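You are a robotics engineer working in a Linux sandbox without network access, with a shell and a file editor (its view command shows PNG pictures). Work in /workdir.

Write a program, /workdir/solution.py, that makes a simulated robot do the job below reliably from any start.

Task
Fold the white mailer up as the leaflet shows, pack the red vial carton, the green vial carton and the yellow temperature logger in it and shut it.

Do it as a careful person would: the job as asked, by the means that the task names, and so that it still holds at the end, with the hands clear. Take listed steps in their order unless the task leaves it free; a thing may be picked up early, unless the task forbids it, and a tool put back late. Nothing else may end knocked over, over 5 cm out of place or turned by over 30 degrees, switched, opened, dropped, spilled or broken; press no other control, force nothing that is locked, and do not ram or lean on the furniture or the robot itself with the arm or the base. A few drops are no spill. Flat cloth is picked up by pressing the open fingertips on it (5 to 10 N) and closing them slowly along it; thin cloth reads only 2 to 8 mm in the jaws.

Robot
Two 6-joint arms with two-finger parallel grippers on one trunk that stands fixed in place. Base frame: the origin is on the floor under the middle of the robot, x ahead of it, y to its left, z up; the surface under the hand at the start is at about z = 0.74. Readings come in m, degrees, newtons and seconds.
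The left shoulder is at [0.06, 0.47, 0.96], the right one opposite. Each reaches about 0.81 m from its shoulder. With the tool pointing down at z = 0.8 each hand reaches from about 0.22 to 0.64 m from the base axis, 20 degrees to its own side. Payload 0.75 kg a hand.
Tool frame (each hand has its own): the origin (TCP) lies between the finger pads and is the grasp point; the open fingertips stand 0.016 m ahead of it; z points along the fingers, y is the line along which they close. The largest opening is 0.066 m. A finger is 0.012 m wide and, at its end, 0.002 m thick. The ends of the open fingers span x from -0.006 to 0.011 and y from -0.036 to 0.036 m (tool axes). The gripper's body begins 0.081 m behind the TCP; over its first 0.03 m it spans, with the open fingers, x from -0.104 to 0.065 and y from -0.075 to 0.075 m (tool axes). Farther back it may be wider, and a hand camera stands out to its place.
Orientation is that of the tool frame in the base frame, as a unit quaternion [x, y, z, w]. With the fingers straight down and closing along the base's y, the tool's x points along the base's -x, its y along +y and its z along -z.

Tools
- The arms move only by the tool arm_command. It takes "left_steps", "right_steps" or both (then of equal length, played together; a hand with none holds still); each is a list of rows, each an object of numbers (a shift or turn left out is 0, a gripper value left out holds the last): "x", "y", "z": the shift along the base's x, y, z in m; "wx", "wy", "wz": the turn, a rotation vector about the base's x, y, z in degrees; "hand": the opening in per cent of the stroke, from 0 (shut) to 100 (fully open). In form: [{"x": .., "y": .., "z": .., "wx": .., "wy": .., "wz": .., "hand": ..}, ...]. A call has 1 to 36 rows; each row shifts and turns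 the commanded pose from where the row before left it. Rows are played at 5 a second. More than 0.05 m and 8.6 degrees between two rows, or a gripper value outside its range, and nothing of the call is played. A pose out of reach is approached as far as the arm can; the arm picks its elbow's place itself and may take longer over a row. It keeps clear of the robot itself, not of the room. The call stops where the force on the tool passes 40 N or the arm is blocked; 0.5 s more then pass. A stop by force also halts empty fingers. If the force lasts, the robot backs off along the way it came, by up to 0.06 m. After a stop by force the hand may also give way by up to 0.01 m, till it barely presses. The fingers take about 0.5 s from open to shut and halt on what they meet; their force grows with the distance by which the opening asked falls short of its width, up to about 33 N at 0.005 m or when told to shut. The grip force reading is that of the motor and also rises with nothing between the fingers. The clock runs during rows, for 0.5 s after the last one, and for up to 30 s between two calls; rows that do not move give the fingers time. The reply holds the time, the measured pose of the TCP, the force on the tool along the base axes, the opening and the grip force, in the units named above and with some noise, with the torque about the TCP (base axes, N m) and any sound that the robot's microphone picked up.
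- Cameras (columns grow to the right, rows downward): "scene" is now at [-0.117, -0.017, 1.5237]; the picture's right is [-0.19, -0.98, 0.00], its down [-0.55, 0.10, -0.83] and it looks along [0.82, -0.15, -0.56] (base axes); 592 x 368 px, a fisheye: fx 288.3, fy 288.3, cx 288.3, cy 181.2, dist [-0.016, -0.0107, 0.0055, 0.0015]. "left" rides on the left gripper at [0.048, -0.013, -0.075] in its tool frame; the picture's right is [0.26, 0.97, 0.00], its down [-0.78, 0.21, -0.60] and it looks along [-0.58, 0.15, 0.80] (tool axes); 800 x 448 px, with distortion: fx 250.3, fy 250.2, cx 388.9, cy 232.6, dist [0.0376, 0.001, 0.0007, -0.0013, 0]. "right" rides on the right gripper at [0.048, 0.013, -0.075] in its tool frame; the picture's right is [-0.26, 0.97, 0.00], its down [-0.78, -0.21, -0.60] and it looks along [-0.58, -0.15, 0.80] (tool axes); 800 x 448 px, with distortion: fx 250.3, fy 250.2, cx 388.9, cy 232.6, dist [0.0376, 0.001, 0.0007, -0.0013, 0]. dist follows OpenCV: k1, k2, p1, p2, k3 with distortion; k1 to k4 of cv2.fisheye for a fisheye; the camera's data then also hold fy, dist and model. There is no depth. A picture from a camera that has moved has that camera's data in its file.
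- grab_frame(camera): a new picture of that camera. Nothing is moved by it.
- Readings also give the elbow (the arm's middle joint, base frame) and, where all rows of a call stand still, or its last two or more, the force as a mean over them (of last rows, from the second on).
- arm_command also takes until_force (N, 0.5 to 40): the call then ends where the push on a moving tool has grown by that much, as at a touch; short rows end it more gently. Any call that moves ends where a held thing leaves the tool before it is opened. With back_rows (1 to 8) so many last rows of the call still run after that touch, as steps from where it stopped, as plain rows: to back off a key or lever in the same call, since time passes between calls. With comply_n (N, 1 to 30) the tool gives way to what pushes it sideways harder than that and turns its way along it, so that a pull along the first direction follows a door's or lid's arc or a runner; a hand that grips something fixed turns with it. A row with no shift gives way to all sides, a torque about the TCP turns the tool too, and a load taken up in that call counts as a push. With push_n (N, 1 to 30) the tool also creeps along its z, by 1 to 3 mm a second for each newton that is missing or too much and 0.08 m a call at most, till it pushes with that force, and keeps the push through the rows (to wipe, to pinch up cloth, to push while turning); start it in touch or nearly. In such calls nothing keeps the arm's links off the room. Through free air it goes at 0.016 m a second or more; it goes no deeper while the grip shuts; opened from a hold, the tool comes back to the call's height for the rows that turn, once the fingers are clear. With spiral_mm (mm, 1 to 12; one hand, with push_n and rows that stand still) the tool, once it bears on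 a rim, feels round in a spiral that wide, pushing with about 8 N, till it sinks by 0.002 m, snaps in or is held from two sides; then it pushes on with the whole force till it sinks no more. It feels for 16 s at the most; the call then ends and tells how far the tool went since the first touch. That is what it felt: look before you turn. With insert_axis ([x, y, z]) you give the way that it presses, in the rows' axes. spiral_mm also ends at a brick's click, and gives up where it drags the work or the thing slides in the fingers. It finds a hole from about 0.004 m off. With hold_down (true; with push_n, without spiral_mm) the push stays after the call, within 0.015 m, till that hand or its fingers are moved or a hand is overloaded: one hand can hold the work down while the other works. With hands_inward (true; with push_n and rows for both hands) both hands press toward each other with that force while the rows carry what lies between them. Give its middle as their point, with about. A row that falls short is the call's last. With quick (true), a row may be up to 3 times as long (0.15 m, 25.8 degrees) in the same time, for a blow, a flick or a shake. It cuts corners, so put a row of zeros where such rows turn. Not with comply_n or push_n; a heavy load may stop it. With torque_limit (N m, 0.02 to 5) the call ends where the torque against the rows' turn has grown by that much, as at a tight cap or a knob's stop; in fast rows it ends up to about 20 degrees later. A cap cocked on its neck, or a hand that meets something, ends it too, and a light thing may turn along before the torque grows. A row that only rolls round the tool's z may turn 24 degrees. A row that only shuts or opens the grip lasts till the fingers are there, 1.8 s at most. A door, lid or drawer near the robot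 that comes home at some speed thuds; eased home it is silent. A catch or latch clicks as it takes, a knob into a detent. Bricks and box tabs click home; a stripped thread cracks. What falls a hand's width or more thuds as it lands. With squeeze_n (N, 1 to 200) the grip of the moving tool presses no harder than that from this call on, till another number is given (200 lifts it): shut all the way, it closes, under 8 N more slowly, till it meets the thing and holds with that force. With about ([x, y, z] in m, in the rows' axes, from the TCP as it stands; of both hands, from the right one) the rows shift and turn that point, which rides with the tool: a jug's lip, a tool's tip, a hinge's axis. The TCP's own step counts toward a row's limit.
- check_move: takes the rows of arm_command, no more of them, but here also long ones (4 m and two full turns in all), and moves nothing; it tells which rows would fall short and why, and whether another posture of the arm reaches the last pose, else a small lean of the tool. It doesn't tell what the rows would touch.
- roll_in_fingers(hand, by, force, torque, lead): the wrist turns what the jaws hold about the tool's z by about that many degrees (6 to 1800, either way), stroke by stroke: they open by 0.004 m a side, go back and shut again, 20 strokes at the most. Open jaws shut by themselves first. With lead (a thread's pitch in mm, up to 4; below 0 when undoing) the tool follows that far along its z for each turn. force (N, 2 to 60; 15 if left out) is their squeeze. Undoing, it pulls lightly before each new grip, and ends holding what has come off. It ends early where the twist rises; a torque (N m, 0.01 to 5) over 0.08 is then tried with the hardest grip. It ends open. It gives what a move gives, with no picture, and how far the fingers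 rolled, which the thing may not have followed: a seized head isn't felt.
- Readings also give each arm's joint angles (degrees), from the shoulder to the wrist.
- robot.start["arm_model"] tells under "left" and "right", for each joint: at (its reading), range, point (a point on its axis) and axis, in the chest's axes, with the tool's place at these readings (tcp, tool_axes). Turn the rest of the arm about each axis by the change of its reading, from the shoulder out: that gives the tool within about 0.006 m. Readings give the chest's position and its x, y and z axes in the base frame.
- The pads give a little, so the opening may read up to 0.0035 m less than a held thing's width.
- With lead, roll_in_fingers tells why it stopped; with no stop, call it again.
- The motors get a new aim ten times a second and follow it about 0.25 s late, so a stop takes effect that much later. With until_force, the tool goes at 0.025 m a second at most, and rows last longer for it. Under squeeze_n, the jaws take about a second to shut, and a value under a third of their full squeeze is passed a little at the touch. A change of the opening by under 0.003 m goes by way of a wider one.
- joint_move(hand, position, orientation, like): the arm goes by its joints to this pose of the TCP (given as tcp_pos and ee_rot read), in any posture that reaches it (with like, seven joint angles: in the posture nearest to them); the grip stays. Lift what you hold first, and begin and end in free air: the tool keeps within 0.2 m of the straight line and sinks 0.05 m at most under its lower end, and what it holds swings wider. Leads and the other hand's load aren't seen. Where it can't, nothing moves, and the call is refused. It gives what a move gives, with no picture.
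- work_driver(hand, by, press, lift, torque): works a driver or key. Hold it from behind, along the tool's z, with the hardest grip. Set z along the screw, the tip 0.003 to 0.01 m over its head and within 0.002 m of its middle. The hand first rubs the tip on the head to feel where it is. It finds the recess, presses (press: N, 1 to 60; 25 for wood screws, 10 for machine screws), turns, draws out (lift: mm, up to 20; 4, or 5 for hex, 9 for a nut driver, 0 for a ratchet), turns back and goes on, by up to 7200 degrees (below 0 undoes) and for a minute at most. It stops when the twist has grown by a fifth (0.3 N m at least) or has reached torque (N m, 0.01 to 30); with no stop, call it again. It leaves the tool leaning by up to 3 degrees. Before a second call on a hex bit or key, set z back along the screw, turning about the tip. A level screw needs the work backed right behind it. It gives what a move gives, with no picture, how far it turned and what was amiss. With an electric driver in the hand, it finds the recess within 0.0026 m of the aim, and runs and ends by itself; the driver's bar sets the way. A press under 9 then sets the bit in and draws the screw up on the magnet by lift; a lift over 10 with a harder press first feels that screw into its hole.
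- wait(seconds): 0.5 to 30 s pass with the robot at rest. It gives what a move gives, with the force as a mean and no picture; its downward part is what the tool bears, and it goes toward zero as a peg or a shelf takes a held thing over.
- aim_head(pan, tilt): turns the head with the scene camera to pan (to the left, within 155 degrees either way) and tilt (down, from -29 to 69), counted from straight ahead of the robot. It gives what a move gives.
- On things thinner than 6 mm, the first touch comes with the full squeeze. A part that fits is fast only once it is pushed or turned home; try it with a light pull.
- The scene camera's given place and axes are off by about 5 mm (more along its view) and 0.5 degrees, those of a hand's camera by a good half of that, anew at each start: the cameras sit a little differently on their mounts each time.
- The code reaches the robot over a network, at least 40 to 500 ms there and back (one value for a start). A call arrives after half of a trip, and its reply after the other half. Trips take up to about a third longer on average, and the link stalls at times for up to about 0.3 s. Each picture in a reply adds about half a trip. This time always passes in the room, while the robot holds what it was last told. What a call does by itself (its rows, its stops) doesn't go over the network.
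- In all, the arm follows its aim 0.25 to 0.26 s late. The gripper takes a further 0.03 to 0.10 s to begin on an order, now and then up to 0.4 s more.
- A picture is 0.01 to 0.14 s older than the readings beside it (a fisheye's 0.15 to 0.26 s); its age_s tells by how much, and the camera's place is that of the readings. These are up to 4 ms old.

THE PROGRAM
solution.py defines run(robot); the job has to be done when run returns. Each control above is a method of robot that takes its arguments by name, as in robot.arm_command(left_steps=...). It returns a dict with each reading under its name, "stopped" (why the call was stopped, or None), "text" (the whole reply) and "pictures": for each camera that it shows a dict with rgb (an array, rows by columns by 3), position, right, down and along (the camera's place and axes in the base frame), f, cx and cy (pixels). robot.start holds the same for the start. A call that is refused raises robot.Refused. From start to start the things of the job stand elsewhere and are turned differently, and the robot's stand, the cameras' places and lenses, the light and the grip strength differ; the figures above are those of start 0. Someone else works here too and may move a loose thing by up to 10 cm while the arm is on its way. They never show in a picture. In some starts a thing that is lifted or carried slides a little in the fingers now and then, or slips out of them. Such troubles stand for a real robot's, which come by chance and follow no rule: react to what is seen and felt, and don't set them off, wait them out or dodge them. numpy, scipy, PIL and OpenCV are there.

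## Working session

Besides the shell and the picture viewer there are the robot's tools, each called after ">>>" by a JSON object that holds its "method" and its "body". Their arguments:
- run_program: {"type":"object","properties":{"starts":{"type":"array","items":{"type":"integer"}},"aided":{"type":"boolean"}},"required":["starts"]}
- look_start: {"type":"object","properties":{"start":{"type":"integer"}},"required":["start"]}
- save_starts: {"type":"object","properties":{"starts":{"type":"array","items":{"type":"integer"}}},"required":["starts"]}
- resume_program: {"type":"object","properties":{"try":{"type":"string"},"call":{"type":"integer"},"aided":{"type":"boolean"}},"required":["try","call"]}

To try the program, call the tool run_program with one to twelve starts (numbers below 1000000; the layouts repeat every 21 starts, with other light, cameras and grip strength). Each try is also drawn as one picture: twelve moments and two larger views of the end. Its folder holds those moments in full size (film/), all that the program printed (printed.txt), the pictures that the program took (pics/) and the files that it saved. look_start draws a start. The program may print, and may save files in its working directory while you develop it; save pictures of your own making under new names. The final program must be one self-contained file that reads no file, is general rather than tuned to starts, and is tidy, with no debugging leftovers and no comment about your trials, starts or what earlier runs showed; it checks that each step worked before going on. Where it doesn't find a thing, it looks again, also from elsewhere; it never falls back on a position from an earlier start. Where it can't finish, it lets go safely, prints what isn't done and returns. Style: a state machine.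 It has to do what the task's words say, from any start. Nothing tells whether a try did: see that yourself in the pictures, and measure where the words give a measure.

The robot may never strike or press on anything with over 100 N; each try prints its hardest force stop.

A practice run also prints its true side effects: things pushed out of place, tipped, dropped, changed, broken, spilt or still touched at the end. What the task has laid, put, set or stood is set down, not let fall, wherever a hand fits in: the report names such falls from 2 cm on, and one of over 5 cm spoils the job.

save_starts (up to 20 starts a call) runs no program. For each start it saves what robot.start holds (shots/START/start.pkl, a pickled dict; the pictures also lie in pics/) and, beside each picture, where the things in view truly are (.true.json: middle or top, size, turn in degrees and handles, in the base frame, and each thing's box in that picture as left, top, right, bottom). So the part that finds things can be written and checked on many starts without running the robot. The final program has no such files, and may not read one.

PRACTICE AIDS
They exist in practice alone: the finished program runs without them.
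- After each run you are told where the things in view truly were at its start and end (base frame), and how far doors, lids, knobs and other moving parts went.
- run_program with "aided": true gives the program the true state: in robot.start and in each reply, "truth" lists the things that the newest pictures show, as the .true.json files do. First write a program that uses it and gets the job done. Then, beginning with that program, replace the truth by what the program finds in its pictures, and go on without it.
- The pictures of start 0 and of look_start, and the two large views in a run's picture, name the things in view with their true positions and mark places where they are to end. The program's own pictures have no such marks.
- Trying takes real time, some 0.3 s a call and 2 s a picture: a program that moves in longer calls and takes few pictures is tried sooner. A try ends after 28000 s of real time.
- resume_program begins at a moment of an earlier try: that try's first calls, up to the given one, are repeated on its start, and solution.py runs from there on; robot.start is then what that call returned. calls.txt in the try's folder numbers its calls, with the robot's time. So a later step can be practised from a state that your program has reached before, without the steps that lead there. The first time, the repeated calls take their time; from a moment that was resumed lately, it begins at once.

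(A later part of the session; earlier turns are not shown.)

```bash
cd /workdir && wc -l dev/*.py && cat dev/steps.py
```

```text
    37 dev/calib.py
   198 dev/debug.py
   118 dev/kin.py
   130 dev/model.py
   509 dev/moves.py
   434 dev/rig.py
   388 dev/steps.py
   338 dev/track.py
   165 dev/view.py
  2317 total


# ---------------------------------------------------------------- looking and checking

WORK_Y = -0.04      # the mailer is folded this far to the left of the robot's middle
PACKING = (0.365, -0.01, 0)      # where it stands while the lid is worked and the things are packed


def locate(rig, *hands, loose=()):
    """Finds the mailer's pose and angles anew, from the head and from these hands."""
    views = [rig.look(hand) for hand in (None, *hands)]
    for item in rig.items:
        if not item.packed:
            notice(rig, item, views[0])
    track(rig, views, loose)
    return views[0]


def inspect(rig, *loose):
    """Looks the mailer over with all cameras but that of a hand which holds it."""
    free = [hand for hand in rig.hands.values() if hand is not rig.holder]
    for hand in free:
        rig.watch(hand)
    return locate(rig, *free, loose=loose)


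def confirm(rig, *hands):
    """Makes sure that the mailer is still about where the hands were sent."""
    before = rig.box
    locate(rig, *hands)
    if gap(before, rig.box)[0] > 0.015 or gap(before, rig.box)[1] > 8:
        raise Trouble('the mailer has moved')


def expect(rig, name, low, high):
    if not low <= rig.angles[name] <= high:
        raise Trouble(f'the {name} panel stands at {rig.angles[name]:.0f} degrees')


def seek(rig, item):
    """Looks for a thing from the head, then with both hands from several places."""
    if item.pose is not None or notice(rig, item, rig.look()):
        return
    for x, y in ((0.3, 0.3), (0.5, 0.3), (0.3, 0.1)):
        for hand in rig.hands.values():
            rig.travel(hand, [pose((x, WORK_Y + hand.sign * y, 0.97), (0.15, 0, -1), (0, 1, 0), (1, 0, 0))], STROKE)
            if notice(rig, item, rig.look(hand)) or notice(rig, item, rig.look()):
                return
            rig.watch(hand)
    raise Trouble(f'the {item.name} is not in sight')


def release(rig):
    if rig.holder:
        leave_inside(rig, rig.holder)
        rig.holder = None
        inspect(rig)


def take_hold(rig, hand, v, width):
    """Has this hand, and no other, stand inside the mailer."""
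    release(rig)
    stand_inside(rig, hand, v, width)
    rig.holder = hand
    rig.watch(rig.other(hand))
    confirm(rig, rig.other(hand))


def bring(rig, x, y, yaw, slack=1.0):
    """Slides the mailer to where the next step suits the arms."""
    goal = on_table(x, y, yaw)
    for _ in range(4):
        if gap(rig.box, goal)[0] < 0.012 * slack and gap(rig.box, goal)[1] < 4 * slack:
            return
        release(rig)
        holds = {}
        for hand in rig.hands.values():
            holds[hand], opening = sliding_hold(rig, hand)
            rig.travel(hand, [holds[hand](rig.box, 50), holds[hand](rig.box, 3), holds[hand](goal, 3)], opening)
        confirm(rig, rig.left, rig.right)
        slide(rig, goal, holds)
        inspect(rig)
        slack = max(slack, 1)
    raise Trouble('the mailer does not slide to its place')


def in_the_way(points, margin=0):
    """Whether any of these points lies where the hands come low while they fold."""
    x, y = np.abs(points[:, :2] - (0.392, WORK_Y)).T - margin
    return (((x < 0.16) & (y < 0.325)) | ((x < 0.09) & (y < 0.39))).any()


def way_in(box, hand, v):
    """The way by which a hand brings a thing into the mailer, to v beside the middle of its floor."""
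    places = (-15, hand.sign * 200, 42), (-15, hand.sign * 165, 82), (-15, v, 82), (0, v, 82), (0, v, 4)
    return [box @ frame(mm(*place)) for place in places]


def set_aside(rig, hand, item):
    """Takes a thing to the nearest spot that is out of the way and from which it can be packed."""
    others = cKDTree(np.vstack([other.points() for other in rig.items if other is not item]))
    spots = [on_table(x, WORK_Y + hand.sign * y, yaw) for x in np.arange(0.26, 0.58, 0.015)
             for y in np.arange(0.35, 0.47, 0.015) for yaw in (0, 90)]
    for spot in sorted(spots, key=lambda spot: gap(spot, item.pose)[0]):
        points, way = item.points(spot), [shift(0, 0, 0.04) @ spot, spot]
        if (not in_the_way(points, 0.008) and points[:, 1].max() < 0.39 and others.query(points)[0].min() > 0.026
                and route_of(rig, hand, item, spot, way_in(on_table(*PACKING), hand, 0))
                and route_of(rig, hand, item, item.pose, way)):
            carry(rig, hand, item, way)
            return inspect(rig)
    raise Trouble(f'the {item.name} cannot be set aside')


def hand_for(rig, item):
    return rig.left if item.pose[1, 3] > rig.box[1, 3] else rig.right


def clear_table(rig):
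    """Sets aside what lies in the way."""
    for item in rig.items:
        seek(rig, item)
    for item in rig.items:
        if in_the_way(item.points()):
            release(rig)
            set_aside(rig, hand_for(rig, item), item)


# ---------------------------------------------------------------- the states of the job

def find_mailer(rig):
    """The flat blank's rough place, with the head's picture that shows it."""
    for pan, tilt in ((0, 48), (15, 55), (-15, 55), (0, 38)):
        rig.take(rig.robot.aim_head(pan=pan, tilt=tilt))
        scene = rig.look()
        box = find_blank(scene)
        if box is not None:
            return box, scene
    raise Trouble('the mailer is not in sight')


def survey(rig):
    """Finds the blank and the leaflet, and calibrates the arms and the cameras on the blank."""
    hands, rig.box, rig.head = list(rig.hands.values()), None, np.eye(4)
    for hand in hands:
        hand.error, hand.mount = 0 * hand.error, hand.mount_read
        rig.jump(hand, hand.joints_for(aim((0.33, hand.sign * 0.36, 1.02), -UP, (0, 1, 0)), hand.q)[0])
    rig.grip({hand: STROKE for hand in hands})
    box, scene = find_mailer(rig)
    rough, seen, misfit = box, [], np.inf
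    for hand in hands:
        s, c = hand.sign, np.maximum(box[:3, 3], (0.3, -1, 0))
        for p, lean, roll in (((20, 100, 150), (-0.35, 0.35), 0), ((0, 100, 100), (0, 0.35), 70), ((0, 60, 80), (0, 0.8), 0)):
            place = aim(c + mm(*p) * (1, s, 1), (lean[0], -s * lean[1], -1), (0, 1, 0)) @ turn(UP, s * roll)
            rig.move({hand: place}, speed=0.2, spin=38)
            view = rig.look(hand)
            if hand.mount is hand.mount_read:
                hand.mount_read = inv(hand.tcp) @ view.reported
                hand.mount = fit_mount(view, hand.mount_read, hand.width)[0]
                view.pose = hand.camera(view.q)
            fit = sight_blank(view, box)
            if fit:
                seen.append((view, *fit))
                box, misfit = calibrate(hands, seen, box)
        rig.move({hand: aim(c + (0, s * 0.22, 0.14), (0, -s * 0.5, -1), (0, 1, 0))}, speed=0.2)
    if len(seen) < 5 or misfit > 2 or gap(rough, box)[0] > 0.03:
        raise Trouble('the views of the mailer do not agree')
    rig.box = on_table(*box[:2, 3], yaw_of(box))
    camera = fit_camera(scene, inv(rig.box) @ scene.reported, BLANK_EDGES, scene.pale, (6, 4, 3, 2, 2),
                        (0.007, np.radians(0.7)), 10)[0]
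    rig.head = rig.box @ camera @ inv(scene.reported)
    scene.pose = rig.head @ scene.reported
    rig.board = find_board(scene, rig.box)
    for item in rig.items:
        notice(rig, item, scene)


def raise_wall(rig, wall):
    hand, helper = rig.left, rig.right
    ear = f'{hand.side} {wall} ear'
    if wall == 'back':
        bring(rig, min(0.33, rig.board - 0.288), WORK_Y, -10)
    else:
        bring(rig, 0.357, WORK_Y, -6, 2)
    clear_table(rig)
    if rig.angles[wall] < 84:
        if rig.angles[wall] < 30:
            hold_wall(rig, wall, helper)
            confirm(rig, hand)
            for _ in range(3):
                if rig.angles[ear] < 16:
                    rub_ear(rig, wall, hand)
                    rig.angles[ear] = 20
                    locate(rig, hand, loose=[ear])
            expect(rig, ear, 14, 60)
        pinch_ear(rig, wall, hand)
        if rig.angles[wall] < 30:
            let_go(rig, helper, mm(0, helper.sign * 60, 40))
        lay_wall_over(rig, wall, hand, helper)
        locate(rig, helper, loose=[wall])
        expect(rig, wall, 130, 170)
        press_wall(rig, wall, helper, hand)
        inspect(rig, wall)
    expect(rig, wall, 84, 110)


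def lid_back(rig):
    hand, helper = rig.left, rig.right
    bring(rig, 0.357, WORK_Y, -6)
    if rig.angles['lid'] > -33:
        hold(rig, helper, (-40, hand.sign * 30), (0.15, hand.sign * 0.1, -1), (1, 0, 0), 0, 14)
        confirm(rig, hand)
        bend_lid_back(rig, hand)
        let_go(rig, helper, mm(-10, 0, 90))
        inspect(rig, 'lid')
    expect(rig, 'lid', -65, -33)


def fold_ears(rig, hand):
    ears = {wall: f'{hand.side} {wall} ear' for wall in ('front', 'back')}
    if min(rig.angles[ear] for ear in ears.values()) < 80:
        bring(rig, 0.388, WORK_Y, -3, 1 if hand is rig.left else 2)
        clear_table(rig)
        take_hold(rig, rig.other(hand), 25 if hand is rig.left else 38, 0.051)
    for wall, ear in ears.items():
        if rig.angles[ear] < 80:
            fold_ear(rig, wall, hand)
            inspect(rig, ear)
        expect(rig, ear, 80, 110)


def lock_side(rig, hand):
    flap = [f'{hand.side} {name}' for name in ('outer', 'top', 'inner')]
    height = lambda: apply(folded(flap[2], rig.angles), mm(0, hand.sign * 224, 0))[2]
    if hand.side not in rig.locked:
        if rig.angles[flap[0]] < 20:
            fold_ears(rig, hand)
            bring(rig, 0.388, WORK_Y, -3, 2.5)
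            clear_table(rig)
        take_hold(rig, rig.other(hand), 25 if rig.locked else 38, 0.04)
        for _ in range(5):
            if height() < 0.011:
                rub_side(rig, hand)
                locate(rig, hand, loose=flap)
        if height() < 0.011:
            raise Trouble(f'the {hand.side} side flap does not come off the table')
        if rig.angles[flap[0]] < 24:
            lift_side(rig, hand)
            locate(rig, hand, loose=flap)
            expect(rig, flap[0], 20, 70)
        roll_side(rig, hand)
        inspect(rig, *flap)
        expect(rig, flap[0], 84, 96)
        rig.locked.append(hand.side)
        rig.angles.update(locked_angles(hand.side), front=90, back=90)


def set_sides(rig):
    """Presses both side walls home, on the way to where the lid is worked."""
    bring(rig, *PACKING, 0)


def crease_lid(rig, hand):
    wing = hand.side + ' wing'
    if rig.angles['tuck'] < 45 or rig.angles[wing] < 84:
        bring(rig, *PACKING, 2)
        release(rig)
        rig.holder = rig.other(hand)
        hold(rig, rig.holder, (-10, rig.holder.sign * 5), (0, hand.sign * 0.25, -1), (1, 0, 0), 0.022, 12)
        confirm(rig, hand)
    if rig.angles['tuck'] < 45:
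        fold_tuck(rig, hand)
        inspect(rig, 'tuck', 'lid')
        expect(rig, 'tuck', 45, 80)
    if rig.angles[wing] < 84:
        fold_wing(rig, hand)
        inspect(rig, wing, 'lid')
        expect(rig, wing, 84, 115)


def pack(rig, count):
    """Lays the first so many things across the floor: the logger in the middle, a carton on each side of it."""
    release(rig)
    bring(rig, *PACKING, 2)
    scene, middle = inspect(rig), 0
    for item, side in list(zip(rig.items, (0, -1, 1)))[:count]:
        low, high = sorted((middle + side * 30, side * 64)) if side else (-6, 6) if count == 1 else (-13, 13)
        found = place_across(rig, item, scene)
        if not item.packed or found is None or not low < found < high:
            item.packed = False
            notice(rig, item, scene)
            seek(rig, item)
            hand = hand_for(rig, item)
            way = way_in(rig.box, hand, np.clip(middle + side * 43, -46, 46))[3 * in_mailer(rig, item.pose[:3, 3]):]
            if not route_of(rig, hand, item, item.pose, way):
                set_aside(rig, hand, item)
            carry(rig, hand, item, way)
            item.packed, scene = True, inspect(rig)
            found = place_across(rig, item, scene)
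            if found is None or not low < found < high:
                raise Trouble(f'the {item.name} is not in its place')
        middle = middle if side else found


def shut(rig):
    hand, helper = rig.right, rig.left
    if rig.angles['lid'] < 84:
        bring(rig, *PACKING, 2)
        if rig.angles['lid'] < 10:
            hold_ridge(rig, helper)
            confirm(rig, hand)
            catch_tuck(rig, hand)
            leave_ridge(rig, helper)
        else:
            catch_tuck(rig, hand)
        rig.watch(helper)
        locate(rig, helper, loose=('lid', 'tuck'))
        expect(rig, 'lid', 10, 70)
        expect(rig, 'tuck', 80, 128)
        back_up(rig, helper)
        seat_lid(rig, hand)
        let_go(rig, helper, mm(15, helper.sign * 30, 60))
        inspect(rig, 'lid', 'tuck')
    expect(rig, 'lid', 84, 100)


def back_off(rig):
    """Lets go safely: puts back what is carried, and draws both hands out the way they point."""
    for hand in rig.hands.values():
        hand.stopped()
        hand.lead = LEAD.mean(0)
        rig.resume(hand, hand.chain.fk(hand.q + hand.lead))
    if rig.load and rig.load[0].width > 0.01:
        hand, _, (above, grasp) = rig.load
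        height = (above - hand.tip)[2, 3] if gap(hand.tip, grasp)[0] > 0.02 else None
        rig.move({hand: [grasp] if height is None else [shift(0, 0, height) @ hand.tip, above, grasp]}, speed=0.08)
        set_free(rig)
    rig.load = rig.holder = None
    for hand in rig.hands.values():
        if hand.tip[2, 3] < TABLE + 0.17:
            inside = rig.box is not None and in_mailer(rig, hand.tip[:3, 3]) and hand.opening > 0.033 and hand.tip[2, 3] < TABLE + 0.012
            rig.grip({hand: 0.03 if inside else max(hand.opening, min(STROKE, hand.width + 0.014))}, squeeze_n=200)
            out = shift(0, 0, 0.003) @ hand.aimed @ shift(0, 0, -0.07)
            rig.move({hand: out}, speed=0.06)
            rig.move({hand: shift(0, 0, 0.03) @ out})


def recover(rig):
    """Lets go, and finds out anew how everything stands."""
    back_off(rig)
    if rig.box is not None:
        inspect(rig, *free_creases(rig))
        rig.locked = [side for side in rig.locked if rig.angles[side + ' outer'] > 80]


def states(rig):
    left, right = rig.left, rig.right
    return [('survey', survey), ('back wall', raise_wall, 'back'), ('lid back', lid_back),
            ('front wall', raise_wall, 'front'), ('left ears', fold_ears, left), ('right ears', fold_ears, right),
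            ('right side', lock_side, right), ('left side', lock_side, left), ('set sides', set_sides),
            ('right wing', crease_lid, right), ('left wing', crease_lid, left), ('logger', pack, 1),
            ('green carton', pack, 2), ('red carton', pack, 3), ('shut', shut)]


def work(rig, index=0, troubled=False):
    table, failures = states(rig), Counter()
    while index < len(table):
        name, step, *arguments = table[index]
        enter(rig, name, troubled)
        try:
            if troubled:
                recover(rig)
            step(rig, *arguments)
            index, troubled = index + 1, False
        except (Trouble, rig.robot.Refused) as trouble:
            print(f'{name}: {trouble}')
            failures[name], troubled = failures[name] + 1, True
            if failures[name] > 4:
                back_off(rig)
                print('not done:', ', '.join(state[0] for state in table[index:]))
                return


def enter(rig, name, troubled):
    pass


def run(robot):
    work(Rig(robot))
```

```bash
cd /workdir && cat dev/moves.py
```

```text
# ---------------------------------------------------------------- holding and sliding the mailer
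# Lengths that pass through mm(), and those in the tables of keys, are millimetres in the mailer's frame.

def lower(rig, hand, p, along, closing, width, z):
    """Brings both fingertips down over a point of the card, to a height."""
    at = lambda z: rig.box @ pose(mm(*p, z), along, closing, UP)
    rig.travel(hand, [at(40) @ shift(0, 0, -0.05), at(40), at(5)], width)
    rig.move({hand: [at(40), at(z)]}, speed=0.08, settle=1)
    return at(5)


def hold(rig, hand, p, along, closing=None, width=0.03, force=10):
    """Holds the card down at a point with both fingertips."""
    down = lower(rig, hand, p, along, cross(along, UP) if closing is None else closing, width, 5.5)
    rig.move({hand: down}, speed=0.001, push={hand: -force * UP})


def let_go(rig, hand, away):
    """Stops pressing and draws the hand off."""
    rig.move({hand: hand.aimed})
    lifted = shift(0, 0, 0.008) @ hand.aimed
    rig.move({hand: [lifted, frame(rig.box[:3, :3] @ away) @ lifted]}, speed=0.1)


def stand_inside(rig, hand, v, width):
    """Holds the floor down, with the backs of the fingers as stops for the front and back walls."""
    down = lower(rig, hand, (0, hand.sign * v), (0, -hand.sign * 0.25, -1), (1, 0, 0), 0.03, 10)
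    rig.grip({hand: 0.051})
    if width < 0.048:
        rig.grip({hand: width})
    rig.move({hand: down}, speed=0.007, push={hand: -13 * UP})


def leave_inside(rig, hand):
    rig.move({hand: shift(0, 0, 0.002) @ hand.aimed})
    if hand.opening > 0.033:
        rig.grip({hand: 0.03})
    let_go(rig, hand, mm(0, hand.sign * 25, 110))


def on_ridge(box, s, z):
    """Both fingers laid across the top of a side wall."""
    return box @ pose(mm(-22, s * 76, z + 65), (0, -s * 0.92, -0.39), (1, 0, 0), -UP)


def sliding_hold(rig, hand):
    """Where a hand presses to slide the mailer: its pose for a pose of the mailer and a height, and its opening."""
    if hand.side in rig.locked:
        return lambda box, z: on_ridge(box, hand.sign, z), 0.025
    spot = mm(-25, hand.sign * 146)
    if rig.angles['back'] < 30:
        spot = apply(inv(rig.box), (max(rig.box[0, 3], 0.27), rig.box[1, 3] + 0.085 * hand.sign, TABLE))[:2]
    return lambda box, z: pose(apply(box, np.r_[spot, z / 1000]), (-0.1, -0.7 * hand.sign, -1), (0, 1, 0)), 0


def slide(rig, goal, holds):
    """Presses both hands, which hover over their holds, on the card and slides the mailer to a goal."""
    start = rig.box
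    rig.move({h: at(start, 5) for h, at in holds.items()}, speed=0.07, settle=1)
    rig.move({h: at(start, 4) for h, at in holds.items()}, speed=0.003, push={h: -7 * UP for h in holds})
    push = {h: 2.5 * unit((at(goal, 0) - at(start, 0))[:3, 3] + 1e-6) - 7 * UP for h, at in holds.items()}
    rig.move({h: at(goal, 4) for h, at in holds.items()}, speed=0.04, push=push)
    rig.box = goal
    rig.move({h: shift(0, 0, 0.003) @ h.tip for h in holds})
    rig.move({h: at(goal, 50) for h, at in holds.items()}, speed=0.1)


# ---------------------------------------------------------------- lifting a flat flap

class Rub:
    """One pad rubbing up the edge of a flat flap, which friction takes along."""

    def __init__(self, rig, hand, u, v, length):
        self.rig, self.hand, self.length = rig, hand, length
        self.hinge, self.out = mm(u, hand.sign * v, 0.6), np.array([0, hand.sign, 0.0])

    def ray(self, degrees):
        return np.cos(np.radians(degrees)) * self.out + np.sin(np.radians(degrees)) * UP

    def at(self, degrees, beyond):
        p = self.hinge + (self.length + beyond) / 1000 * self.ray(degrees)
        return self.rig.box @ pose(p, -0.15 * self.out - UP, UP - self.out, (-1, 0, 0), STROKE)

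    def load(self, degrees, lift):
        return self.rig.box[:3, :3] @ (lift * min(1, degrees / 10) * self.ray(degrees + 90) - 7 * self.ray(degrees))

    def come(self):
        self.rig.travel(self.hand, [shift(0, 0, 0.09) @ self.at(0, 20), self.at(0, 0), self.at(50, 0)], STROKE)

    def stroke(self, steps):
        rig, hand = self.rig, self.hand
        rig.move({hand: shift(0, 0, 0.012) @ self.at(0, 8)})
        rig.move({hand: self.at(0, 6)}, speed=0.04, settle=2)
        rig.follow(hand, steps)
        rig.move({hand: self.at(25, 15)}, speed=0.07)


def rub_ear(rig, wall, hand):
    """Lifts an ear of the front or back wall off the table, far enough for a finger to get under it."""
    rub, down = Rub(rig, hand, FACING[wall] * 84, 90, 49), -1.5 * UP
    at, load = rub.at, lambda degrees: rub.load(degrees, 1.5)
    rub.come()
    for _ in range(2):
        rub.stroke([(at(0, 2), down), (at(0, -2), down), (at(0, -2), load(0) / 2 + down), (at(0, -2), load(0)),
                    (at(22, -3.5), load(22)), (at(45, -5), load(45)), (at(55, -10), load(45) / 2), (at(55, -10), 0 * UP)])
    rig.move({hand: shift(0, 0, 0.09) @ at(0, 20)})


def rub_side(rig, hand):
    """Lifts a side flap off the table, turning it about its innermost crease."""
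    rub, down = Rub(rig, hand, 0, 93.2, 131), -2 * UP
    at, load = rub.at, lambda degrees: rub.load(degrees, 2)
    rub.come()
    rub.stroke([(at(0, 4), down), (at(0, -1), down), (at(0, -1), load(0) / 2 + down), (at(0, -1), load(0) + down / 2)]
               + [(at(45 * t, -1 - 2 * t), load(45 * t) * (1 - t * t / 2)) for t in (0.2, 0.45, 0.72, 1)]
               + [(at(45, -3), 0 * UP)])


# ---------------------------------------------------------------- the front and back walls

def hold_wall(rig, wall, hand):
    hold(rig, hand, (FACING[wall] * 82, hand.sign * 35), (-0.2, -hand.sign * 0.3, -1))


def ear_grip(box, wall, s, degrees):
    """Fingertips on an ear, next to its crease, with the wall at an angle."""
    panel, along = folded(wall, {wall: degrees}), unit((0, -s * 0.72, -0.69))
    normal = unit(cross(panel[:3, 0], along))
    p = apply(panel, mm(FACING[wall] * 103, s * 90, 1.5)) + 0.009 * cross(panel[:3, 0], normal)
    return box @ aim(p, along, normal)


def pinch(rig, hand, what):
    """Shuts the jaws on card."""
    rig.grip({hand: 0})
    if not 0.001 < hand.width < 0.006:
        raise Trouble(f'the {hand.side} hand did not get hold of the {what}')


def pinch_ear(rig, wall, hand):
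    """Shuts the jaws on a wall's ear; while the wall lies flat, one finger first slips under the raised ear."""
    s, f = hand.sign, FACING[wall]

    def under(v, z, width, u=88):
        p = mm(f * u, s * v, z) + width / 2 * unit((0, -s * 0.69, 0.72))
        return rig.box @ frame(p, ear_grip(np.eye(4), wall, s, 0)[:3, :3])

    arc = [ear_grip(rig.box, wall, s, a) for a in np.linspace(rig.angles[wall], 160, 17)]
    if rig.angles[wall] < 30:
        entry = [under(190, 80, STROKE), under(158, 12, STROKE), under(150, 5, STROKE)]
        rig.travel(hand, entry + arc + [arc[15] @ shift(0, 0, -0.1)], STROKE)
        rig.move({hand: entry[1:]}, speed=0.08, settle=1)
        rig.move({hand: [under(130, 5, STROKE), under(120, 12, STROKE)]}, speed=0.04)
        rig.move({hand: under(104, 4, 0.028, 103)}, speed=0.02, opening={hand: 0.028})
        rig.move({hand: arc[0]}, speed=0.008, opening={hand: 0.006})
    else:
        rig.travel(hand, [arc[0] @ shift(0, 0, -0.08)] + arc + [arc[15] @ shift(0, 0, -0.1)], 0.055)
        rig.move({hand: arc[0]}, speed=0.05, settle=1)
    pinch(rig, hand, wall + ' ear')


def lay_wall_over(rig, wall, hand, helper):
    """Turns a wall over toward the floor by its pinched ear, while the helper holds a side flap."""
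    hold(rig, helper, (FACING[wall] * -10, helper.sign * 150), (-0.3, hand.sign * 0.55, -0.78))
    rig.follow(hand, [(ear_grip(rig.box, wall, hand.sign, a), -UP * np.interp(a, (60, 120, 170), (0, 4, 12)))
                      for a in range(6, 151, 6) if a > rig.angles[wall]])
    rig.angles.update({wall: 147, f'{hand.side} {wall} ear': -38, f'{helper.side} {wall} ear': -27})
    let_go(rig, helper, mm(0, helper.sign * 20, 90))


def press_wall(rig, wall, hand, holder):
    """Takes over a wall that the holder has laid over, presses it toward the floor and lets it rise."""
    s, f = hand.sign, FACING[wall]

    def on(degrees, off=0):
        p = apply(folded(wall, {wall: degrees}), mm(f * 108, s * 15, -off))
        return rig.box @ pose(p, (-0.3 * (wall == 'back'), -s * 0.15, -1), (0, 1, 0), (-f, 0, 0))

    away = frame(rig.box[:3, :3] @ mm(f * 45, 0, 20)) @ on(100)
    rig.travel(hand, [shift(0, 0, 0.06) @ on(142), on(142), on(165), on(100), away], 0.02)
    rig.move({hand: on(142, 5)}, speed=0.06)
    rig.follow(hand, [(on(144), -4 * UP), (on(148), -10 * UP)])
    rig.move({holder: holder.tip})
    rig.grip({holder: 0.02})
    rig.move({holder: holder.aimed @ shift(0, 0, -0.1)})
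    for a, force in ((153, 14), (157, 17), (160, 19)):
        rig.follow(hand, [(on(a), -force * UP)] * 2)
    rig.follow(hand, [(on(a), -max(0, a - 135) / 3 * UP) for a in range(155, 99, -8)])
    rig.move({hand: away}, speed=0.06)
    if wall == 'back':
        rig.move({hand: frame(rig.box[:3, :3] @ mm(10, s * 170, 30)) @ away})
    rig.angles.update({wall: 95, f'left {wall} ear': -38, f'right {wall} ear': -38})


def bend_lid_back(rig, hand):
    """Bends the upright lid back, out of the way, by one of its wings."""
    def grip(lid):
        panel, along = folded('lid', {'back': 94, 'lid': lid}), unit((0, -hand.sign * 0.9, -0.43))
        normal = unit(cross(panel[:3, 0], along))
        p = apply(panel, mm(170, hand.sign * 82, 1.5)) + 0.008 * cross(panel[:3, 0], normal)
        return rig.box @ aim(p, along, normal)

    arc, back = [grip(lid) for lid in np.linspace(rig.angles['lid'], -100, 21)], shift(0, 0, -0.085)
    rig.travel(hand, [arc[0] @ back] + arc + [grip(-50) @ back], 0.04)
    rig.move({hand: arc[0]}, speed=0.06, settle=1)
    pinch(rig, hand, 'wing')
    rig.move({hand: arc[1:]}, speed=0.05)
    rig.move({hand: [grip(lid) for lid in range(-95, -49, 5)]}, speed=0.06)
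    rig.grip({hand: 0.04})
    rig.move({hand: grip(-50) @ back})
    rig.angles.update({'back': 89, 'lid': -45, hand.side + ' wing': 8})


# ---------------------------------------------------------------- ears and wings
# One finger stays outside the parent panel while the other goes round the crease and lays the flap flat on it.

def wrap_key(panel, s, u, along, v, inner, outer, force=0):
    """A key for jaws that reach along a panel from its side, their pads so far inside and outside of it."""
    f = np.sign(u)
    tip = panel @ pose(mm(u, s * v, 1.5 + (inner + outer) / 2), (-f * along, -s, 0), UP, camera=(-f, 0, 0))
    return tip, (inner - outer) / 1000, -s * force * panel[:3, 1]


# distance from the crease of the wall, then v, inner pad, outer pad and push
EAR = [(110, 190, -52, -52), (50, 160, -52, -52), (28, 112, -52, -52), (28, 124, -20, -20), (28, 126, 12, -12),
       (28, 111, 34, -12), (28, 88, 40, -10, 3), (28, 74, 38, -8, 6), (28, 67, 29, -6, 6), (28, 68, 14, -5, 2),
       (28, 70, 0, 0), (28, 70, 0, 0), (28, 73, 26, 0), (25, 80, 40, 2), (25, 82, 43, 4), (25, 100, 40, 0),
       (90, 160, 37, -10)]
# turn of the lid, then as above
WING = [(0, 180, -30, -30), (0, 150, -20, -20), (0, 122, -14, -14), (12, 122, 4, -14), (22, 114, 24, -14),
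        (22, 100, 36, -14), (15, 80, 42, -10, 3), (5, 66, 40, -8, 6), (0, 57, 30, -6, 6), (0, 56, 14, -5, 2),
        (0, 58, 0, 0), (0, 58, 0, 0), (0, 62, 26, 0), (0, 72, 44, -2), (0, 78, 50, -2), (0, 100, 50, -4),
        (0, 160, 45, -12)]


def wrap(rig, hand, keys):
    rig.travel(hand, [key[0] for key in keys], 0)
    rig.stroke(hand, keys[1:3], speed=0.08)
    rig.stroke(hand, keys[3:12])
    rig.stroke(hand, keys[12:], speed=0.07)


def fold_ear(rig, wall, hand):
    panel = rig.box @ folded(wall, {wall: np.clip(rig.angles[wall], 87, 93)})
    wrap(rig, hand, [wrap_key(panel, hand.sign, FACING[wall] * (54 + h), 0.49, *key) for h, *key in EAR])
    rig.angles.update({wall: 90, f'{hand.side} {wall} ear': 91})


def fold_wing(rig, hand):
    lid = lambda more: rig.box @ folded('lid', {'back': 90, 'lid': rig.angles['lid'] + more})
    wrap(rig, hand, [wrap_key(lid(more), hand.sign, 175, 0.32, *key) for more, *key in WING])
    rig.angles[hand.side + ' wing'] = 91


def fold_tuck(rig, hand):
    """Pinches the tuck flap from its side and creases it, no more than leaves it spring enough to hold the lid."""
    def grip(tuck):
        panel = folded('tuck', {'back': 90, 'lid': rig.angles['lid'], 'tuck': tuck})
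        return rig.box @ panel @ pose(mm(244, hand.sign * 58, 1.5), (-0.3, -hand.sign, 0), UP, (-1, 0, 0))

    arc, back = [grip(a) for a in np.linspace(rig.angles['tuck'], 125, 14)], shift(0, 0, -0.05)
    rig.travel(hand, [arc[0] @ back] + arc + [grip(58) @ back], 0.03)
    rig.move({hand: arc[0]}, speed=0.06, settle=1)
    pinch(rig, hand, 'tuck flap')
    rig.move({hand: arc[1:]}, speed=0.05)
    rig.move({hand: [grip(a) for a in np.linspace(115, 58, 7)]}, speed=0.06)
    rig.grip({hand: 0.03})
    rig.move({hand: grip(58) @ back})
    rig.angles['tuck'] = 56


# ---------------------------------------------------------------- the side walls

def side_key(box, s, v, z, lean, width):
    """A key with the outer fingertip at (v, z), the hand leaning outward."""
    c, n = np.cos(np.radians(lean)), np.sin(np.radians(lean))
    return box @ pose(mm(0, s * v, z), (0, -s * n, -c), (0, -s * c, n), span=width / 1000), width / 1000, 0 * UP


def roll_key(box, s, angle, r, lean):
    """A key with the outer fingertip at the side wall and the inner one on the rolled part, r from its crease."""
    half, a, b = np.radians([angle / 2, angle, lean])
    v = 93.2 - 6.8 * np.sin(half) - r * np.sin(a) + 2.5 * np.cos(a)
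    z = 64.6 + 6.8 * np.cos(half) + r * np.cos(a) + 2.5 * np.sin(a)
    width = (95.5 - v) / np.cos(b)
    return side_key(box, s, 95.5, z - width * np.sin(b), lean, width)


LIFT = [(262, 70, 56, 66), (240, 8, 59, 66), (180, 7, 59, 66), (176, 20, 59, 66), (162, 42, 57, 66), (140, 60, 54, 66),
        (116, 70, 50, 66), (150, 58, 52, 66), (215, 62, 52, 66), (240, 70, 52, 0)]
SWEEP = [(230, 24, 50, 0), (180, 28, 50, 0), (158, 55, 50, 0), (128, 75, 45, 0), (97, 82, 42, 0)]
ROLL = [(30, 12, 42), (60, 17, 42), (90, 23, 38), (120, 32, 27), (145, 40, 14)]
SQUEEZE = [(98, 26, -4, 34), (98, 14, -4, 38), (98, 14, -4, 29), (97.5, 17, -4, 14), (92, 18, -4, 0)]
RESWEEP = [(210, 40, 68, 66), (140, 26, 68, 66), (116, 39, 64, 66), (98, 46, 55, 66)]


def locked_angles(side):
    return {side + ' outer': 90, side + ' top': 80, side + ' inner': 100, side + ' front ear': 90, side + ' back ear': 90}


def side_keys(rig, hand):
    lift, sweep, squeeze = ([side_key(rig.box, hand.sign, *key) for key in keys] for keys in (LIFT, SWEEP, SQUEEZE))
    return lift, sweep, [roll_key(rig.box, hand.sign, *key) for key in ROLL], squeeze


def lift_side(rig, hand):
    """Slips a finger under a side flap that stands off the table and creases the outer wall."""
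    lift, sweep, roll, squeeze = side_keys(rig, hand)
    rig.travel(hand, [key[0] for key in lift + sweep + roll + squeeze], STROKE)
    rig.move({hand: lift[1][0]}, settle=1)
    rig.stroke(hand, lift[2:7], speed=0.05)
    rig.stroke(hand, lift[7:], speed=0.08)
    rig.angles[hand.side + ' outer'] = 32


def roll_side(rig, hand):
    """Stands the outer wall up, rolls the inner wall over the ears and draws its tabs into the floor."""
    lift, sweep, roll, squeeze = side_keys(rig, hand)
    sweep = lift[-1:] + sweep
    if rig.angles[hand.side + ' top'] > 25:      # a flap that was rolled before yields at its ridge, so is pushed below it
        sweep, roll = [side_key(rig.box, hand.sign, *key) for key in RESWEEP], roll[2:]
    rig.travel(hand, [key[0] for key in sweep + roll + squeeze], sweep[0][1])
    rig.stroke(hand, sweep[1:], speed=0.06)
    rig.angles.update({f'{hand.side} {name}': a for name, a in (('outer', 50), ('top', 56), ('inner', 40))})
    for _ in range(2):
        rig.heard = ''
        rig.stroke(hand, roll[:-1])
        rig.stroke(hand, roll[-1:] + squeeze[:2])
        rig.stroke(hand, squeeze[2:])
        rig.grip({hand: 0})
        rig.grip({hand: 0}, squeeze_n=12)
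        for z, force in ((15, 5), (13, 8), (12, 10)):
            rig.follow(hand, [(side_key(rig.box, hand.sign, 92, z, -4, 0)[0], -force * UP)] * 2)
            if 'click' in rig.heard:
                break
        rig.move({hand: shift(0, 0, 0.004) @ hand.tip})
        rig.grip({hand: 0.024}, squeeze_n=200)
        if 'click' in rig.heard:
            break
        roll = roll[-3:]
        rig.stroke(hand, squeeze[:1] + roll[::-1], speed=0.06)
    rig.move({hand: side_key(rig.box, hand.sign, 102, 100, 0, 24)[0]})
    rig.angles.update(locked_angles(hand.side))


# ---------------------------------------------------------------- shutting the lid

def hold_ridge(rig, hand):
    """Presses on the top of a side wall, where the fingers also stop the lid's wing."""
    at = lambda z: on_ridge(rig.box, hand.sign, z)
    rig.travel(hand, [at(30) @ shift(0, 0, -0.05), at(30), at(5)], 0.025)
    rig.move({hand: [at(20), at(6)]}, speed=0.08, settle=2)
    rig.move({hand: at(4)}, speed=0.004, push={hand: -8 * UP})


def leave_ridge(rig, hand):
    rig.move({hand: hand.aimed})
    rig.move({hand: shift(0, 0, 0.003) @ hand.aimed})
    rig.move({hand: frame(rig.box[:3, :3] @ mm(-5, hand.sign * 60, 20)) @ hand.aimed})


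def back_up(rig, hand):
    """Lays the back of a finger against the back wall, as a stop."""
    along = (-0.45, -hand.sign * 0.75, -0.48)
    at = lambda u, z: rig.box @ pose(mm(u, hand.sign * 24, z), along, cross(along, UP), -UP)
    rig.travel(hand, [at(85, 80), at(68, 42), at(58, 42)], 0)
    rig.move({hand: at(68, 42)}, speed=0.08, settle=2)
    rig.move({hand: at(60, 42)}, speed=0.02)


def lid_key(box, s, lid, tuck, d, a, off, lean):
    """A key with the front fingertip on the tuck flap and the rear one off the lid's top, d and a from their crease."""
    along = unit((lean, -s * 0.825, -0.565))
    panels = [folded(name, {'back': 90, 'lid': lid, 'tuck': tuck}) for name in ('tuck', 'lid')]
    tips = contacts = np.array([apply(panels[0], mm(221.5 + d, -s * 10, 0)), apply(panels[1], mm(221.5 - a, 0, -off))])
    across = np.zeros(3)
    for _ in range(4):
        tips = contacts - [0.0053 * abs(across @ panel[:3, 2]) * panel[:3, 2] for panel in panels]
        tips[1, 1] -= (tips[1] - tips[0]) @ along / along[1]
        across = cross(unit(tips[1] - tips[0]), along)
    width = np.linalg.norm(tips[1] - tips[0])
    return box @ pose(tips[0], along, tips[1] - tips[0], (0, s, 0), span=width), width, 0 * UP


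RAISE = [(-45, 52, 27, -26, 25, -0.05), (-40, 72, 26, -18, 27, -0.05), (-25, 77, 25, -8, 24, -0.05),
         (-10, 79, 25, 8, 18, -0.05), (5, 80, 25, 20, 10, -0.05), (18, 80, 26, 26, 5, -0.05)]
CATCH = [(24, 82, 31, 28, 5, -0.05), (24, 92, 35, 30, 6, 0), (22, 105, 35, 30, 4, 0), (18, 116, 34, 30, 0, 0)]
ENTER = [(30, 117, 34, 30, 0, 0.05), (42, 118, 34, 31, 0, 0.15), (54, 119, 33, 32, 0, 0.25), (66, 119, 32, 33, 0, 0.3)]
SEAT = [(69, 102, 22, 33, 0, 0.3), (76, 60, 20, 33, 0, 0.2), (84, 30, 24, 30, 0, 0.15), (92, 15, 28, 28, 0, 0.1)]


def lid_keys(rig, hand, table):
    return [lid_key(rig.box, hand.sign, *key) for key in table]


def catch_tuck(rig, hand):
    """Presses on the tuck flap till the lid is up against the helper, then folds the flap in between the fingers."""
    lid, tuck = rig.angles['lid'], rig.angles['tuck']
    if lid < 10:
        table = [(lid, tuck, 27, *RAISE[0][3:])] + [key for key in RAISE[1:] if key[0] > lid] + CATCH
    else:
        table = [(lid, tuck - 15, 30, 26, 10, 0)] + [(lid, *key[1:]) for key in CATCH]
    keys, first = lid_keys(rig, hand, table), lid_key(rig.box, hand.sign, *table[0])[0]
    rig.travel(hand, [shift(0.02 * (lid < 10), 0, 0.04) @ first] + [key[0] for key in keys + lid_keys(rig, hand, ENTER + SEAT)], keys[0][1])
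    rig.move({hand: shift(0.012 * (lid < 10), 0, 0.004) @ first}, settle=1)
    rig.stroke(hand, keys[:-len(CATCH)])
    rig.stroke(hand, keys[-len(CATCH):])
    rig.angles.update(lid=max(lid, 26), tuck=108)


def seat_lid(rig, hand):
    """Swings the caught tuck flap in behind the front wall and presses the lid down."""
    rig.stroke(hand, lid_keys(rig, hand, [key for key in ENTER[:-1] if key[0] > rig.angles['lid'] - 5] + ENTER[-1:]))
    rig.stroke(hand, lid_keys(rig, hand, SEAT))
    rig.move({hand: shift(0, 0, 0.06) @ hand.aimed})
    rig.angles.update(lid=91, tuck=89)


# ---------------------------------------------------------------- the things to pack

def grip_on(place, item, end, roll, pitch):
    """Fingertips across a thing that lies at a place, the camera toward one of its ends."""
    return (place @ turn(UP, end) @ shift(0, 0, max(0.005, item.size[2] - 0.013)) @ turn((1, 0, 0), roll)
            @ pose((0, 0, 0), (pitch, 0, -1), (0, 1, 0), camera=(1, 0, 0)))


def off_thing(tip):
    """The way on which the fingers leave a thing that they have set down."""
    return [shift(0, 0, 0.025) @ tip, shift(0, 0, 0.045) @ tip, shift(0, 0, 0.055) @ tip @ shift(0, 0, -0.03)]


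def route_of(rig, hand, item, start, way):
    """The fingertips' route that takes a thing from a place along a way, leaning as needed to keep clear; or None."""
    packing = in_mailer(rig, way[-1][:3, 3])        # there the camera has to be on the lid's side, and the hand lean off it
    others = cKDTree(np.vstack([other.points() for other in rig.items
                                if other is not item and other.pose is not None and not other.packed] + [UP * 9]))
    for roll, pitch in ((0, 0.25), (0, 0), (0, 0.5), (12, 0.25), (22, 0.25), (30, 0.25), (0, 0.9), (20, 0.6), (35, 0.6)):
        options = []
        for end, other, side in product((0, 180), (0,) if packing else (0, 180), {roll, -roll}):
            grasp = grip_on(start, item, end, side, pitch)
            route = [grasp @ shift(0, 0, -0.07), grasp, shift(0, 0, (way[0] - start)[2, 3]) @ grasp]
            route += [grip_on(place, item, other, 0, pitch) for place in way]
            balls = [gripper_balls(tip @ inv(TIP), item.size[1] + 0.02) for tip in route]
            near = min((others.query(centres)[0] - radii).min() for centres, radii in balls)
            if min(room_for(*ball) for ball in balls) > 0.004 and (pitch == 0.25 or not packing):
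                try:
                    q = hand.posture_for(route + off_thing(route[-1]))
                except Trouble:
                    continue
                cost = gap(grasp, route[-1])[1] + 10 * np.abs(q - hand.q).sum() - 2e4 * min(near, 0.005)
                options.append((cost, len(options), route))
        if options:
            return min(options)[2]
    return None


def pick_up(rig, hand, item, way):
    """Grips a thing, after a last look at it from just above. Returns the route on which to carry it."""
    opening, sure = item.size[1] + (0.012 if in_mailer(rig, item.pose[:3, 3]) else 0.02), False
    for _ in range(5):
        route = route_of(rig, hand, item, item.pose, way)
        if route is None:
            raise Trouble(f'the {hand.side} hand cannot reach the {item.name}')
        if sure and gap(hand.tip, route[0])[0] < 0.03 and gap(hand.tip, route[0])[1] < 30:
            break
        rig.travel(hand, route, opening)
        sure = sight_item(rig, item, hand)
    else:
        raise Trouble(f'the {item.name} is not seen clearly')
    _, grasp, *route = route
    rig.move({hand: grasp @ shift(0, 0, -0.025)}, speed=0.08, settle=1)
    rig.move({hand: grasp}, speed=0.05, settle=1)
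    if gap(hand.tip, grasp)[0] > 0.006:
        raise Trouble(f'the fingers do not get round the {item.name}')
    rig.grip({hand: 0}, squeeze_n=15)
    rig.load = hand, item, [route[0], grasp]
    check_load(rig)
    return route


def check_load(rig):
    hand, item, _ = rig.load
    if not -0.005 < hand.width - item.size[1] < 0.004:
        raise Trouble(f'the {item.name} is not held properly')


def set_free(rig):
    """Opens the jaws just enough to leave the thing that they hold, and lifts them off it."""
    hand, rig.load = rig.load[0], None
    rig.grip({hand: min(STROKE, hand.width + 0.007)}, squeeze_n=200)
    clear, *away = off_thing(hand.aimed)
    rig.move({hand: clear}, speed=0.05)
    rig.move({hand: away})


def carry(rig, hand, item, way):
    """Takes a thing along a way and sets it down at its end."""
    *over, end = pick_up(rig, hand, item, way)
    rig.move({hand: over}, settle=1)
    check_load(rig)
    rig.move({hand: shift(0, 0, 0.022) @ end}, speed=0.06, settle=2)
    rig.move({hand: end}, speed=0.03)
    check_load(rig)
    if (hand.tip - end)[2, 3] > 0.008:
        raise Trouble(f'the {item.name} meets something on its way down')
    set_free(rig)
    item.pose = way[-1]
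```

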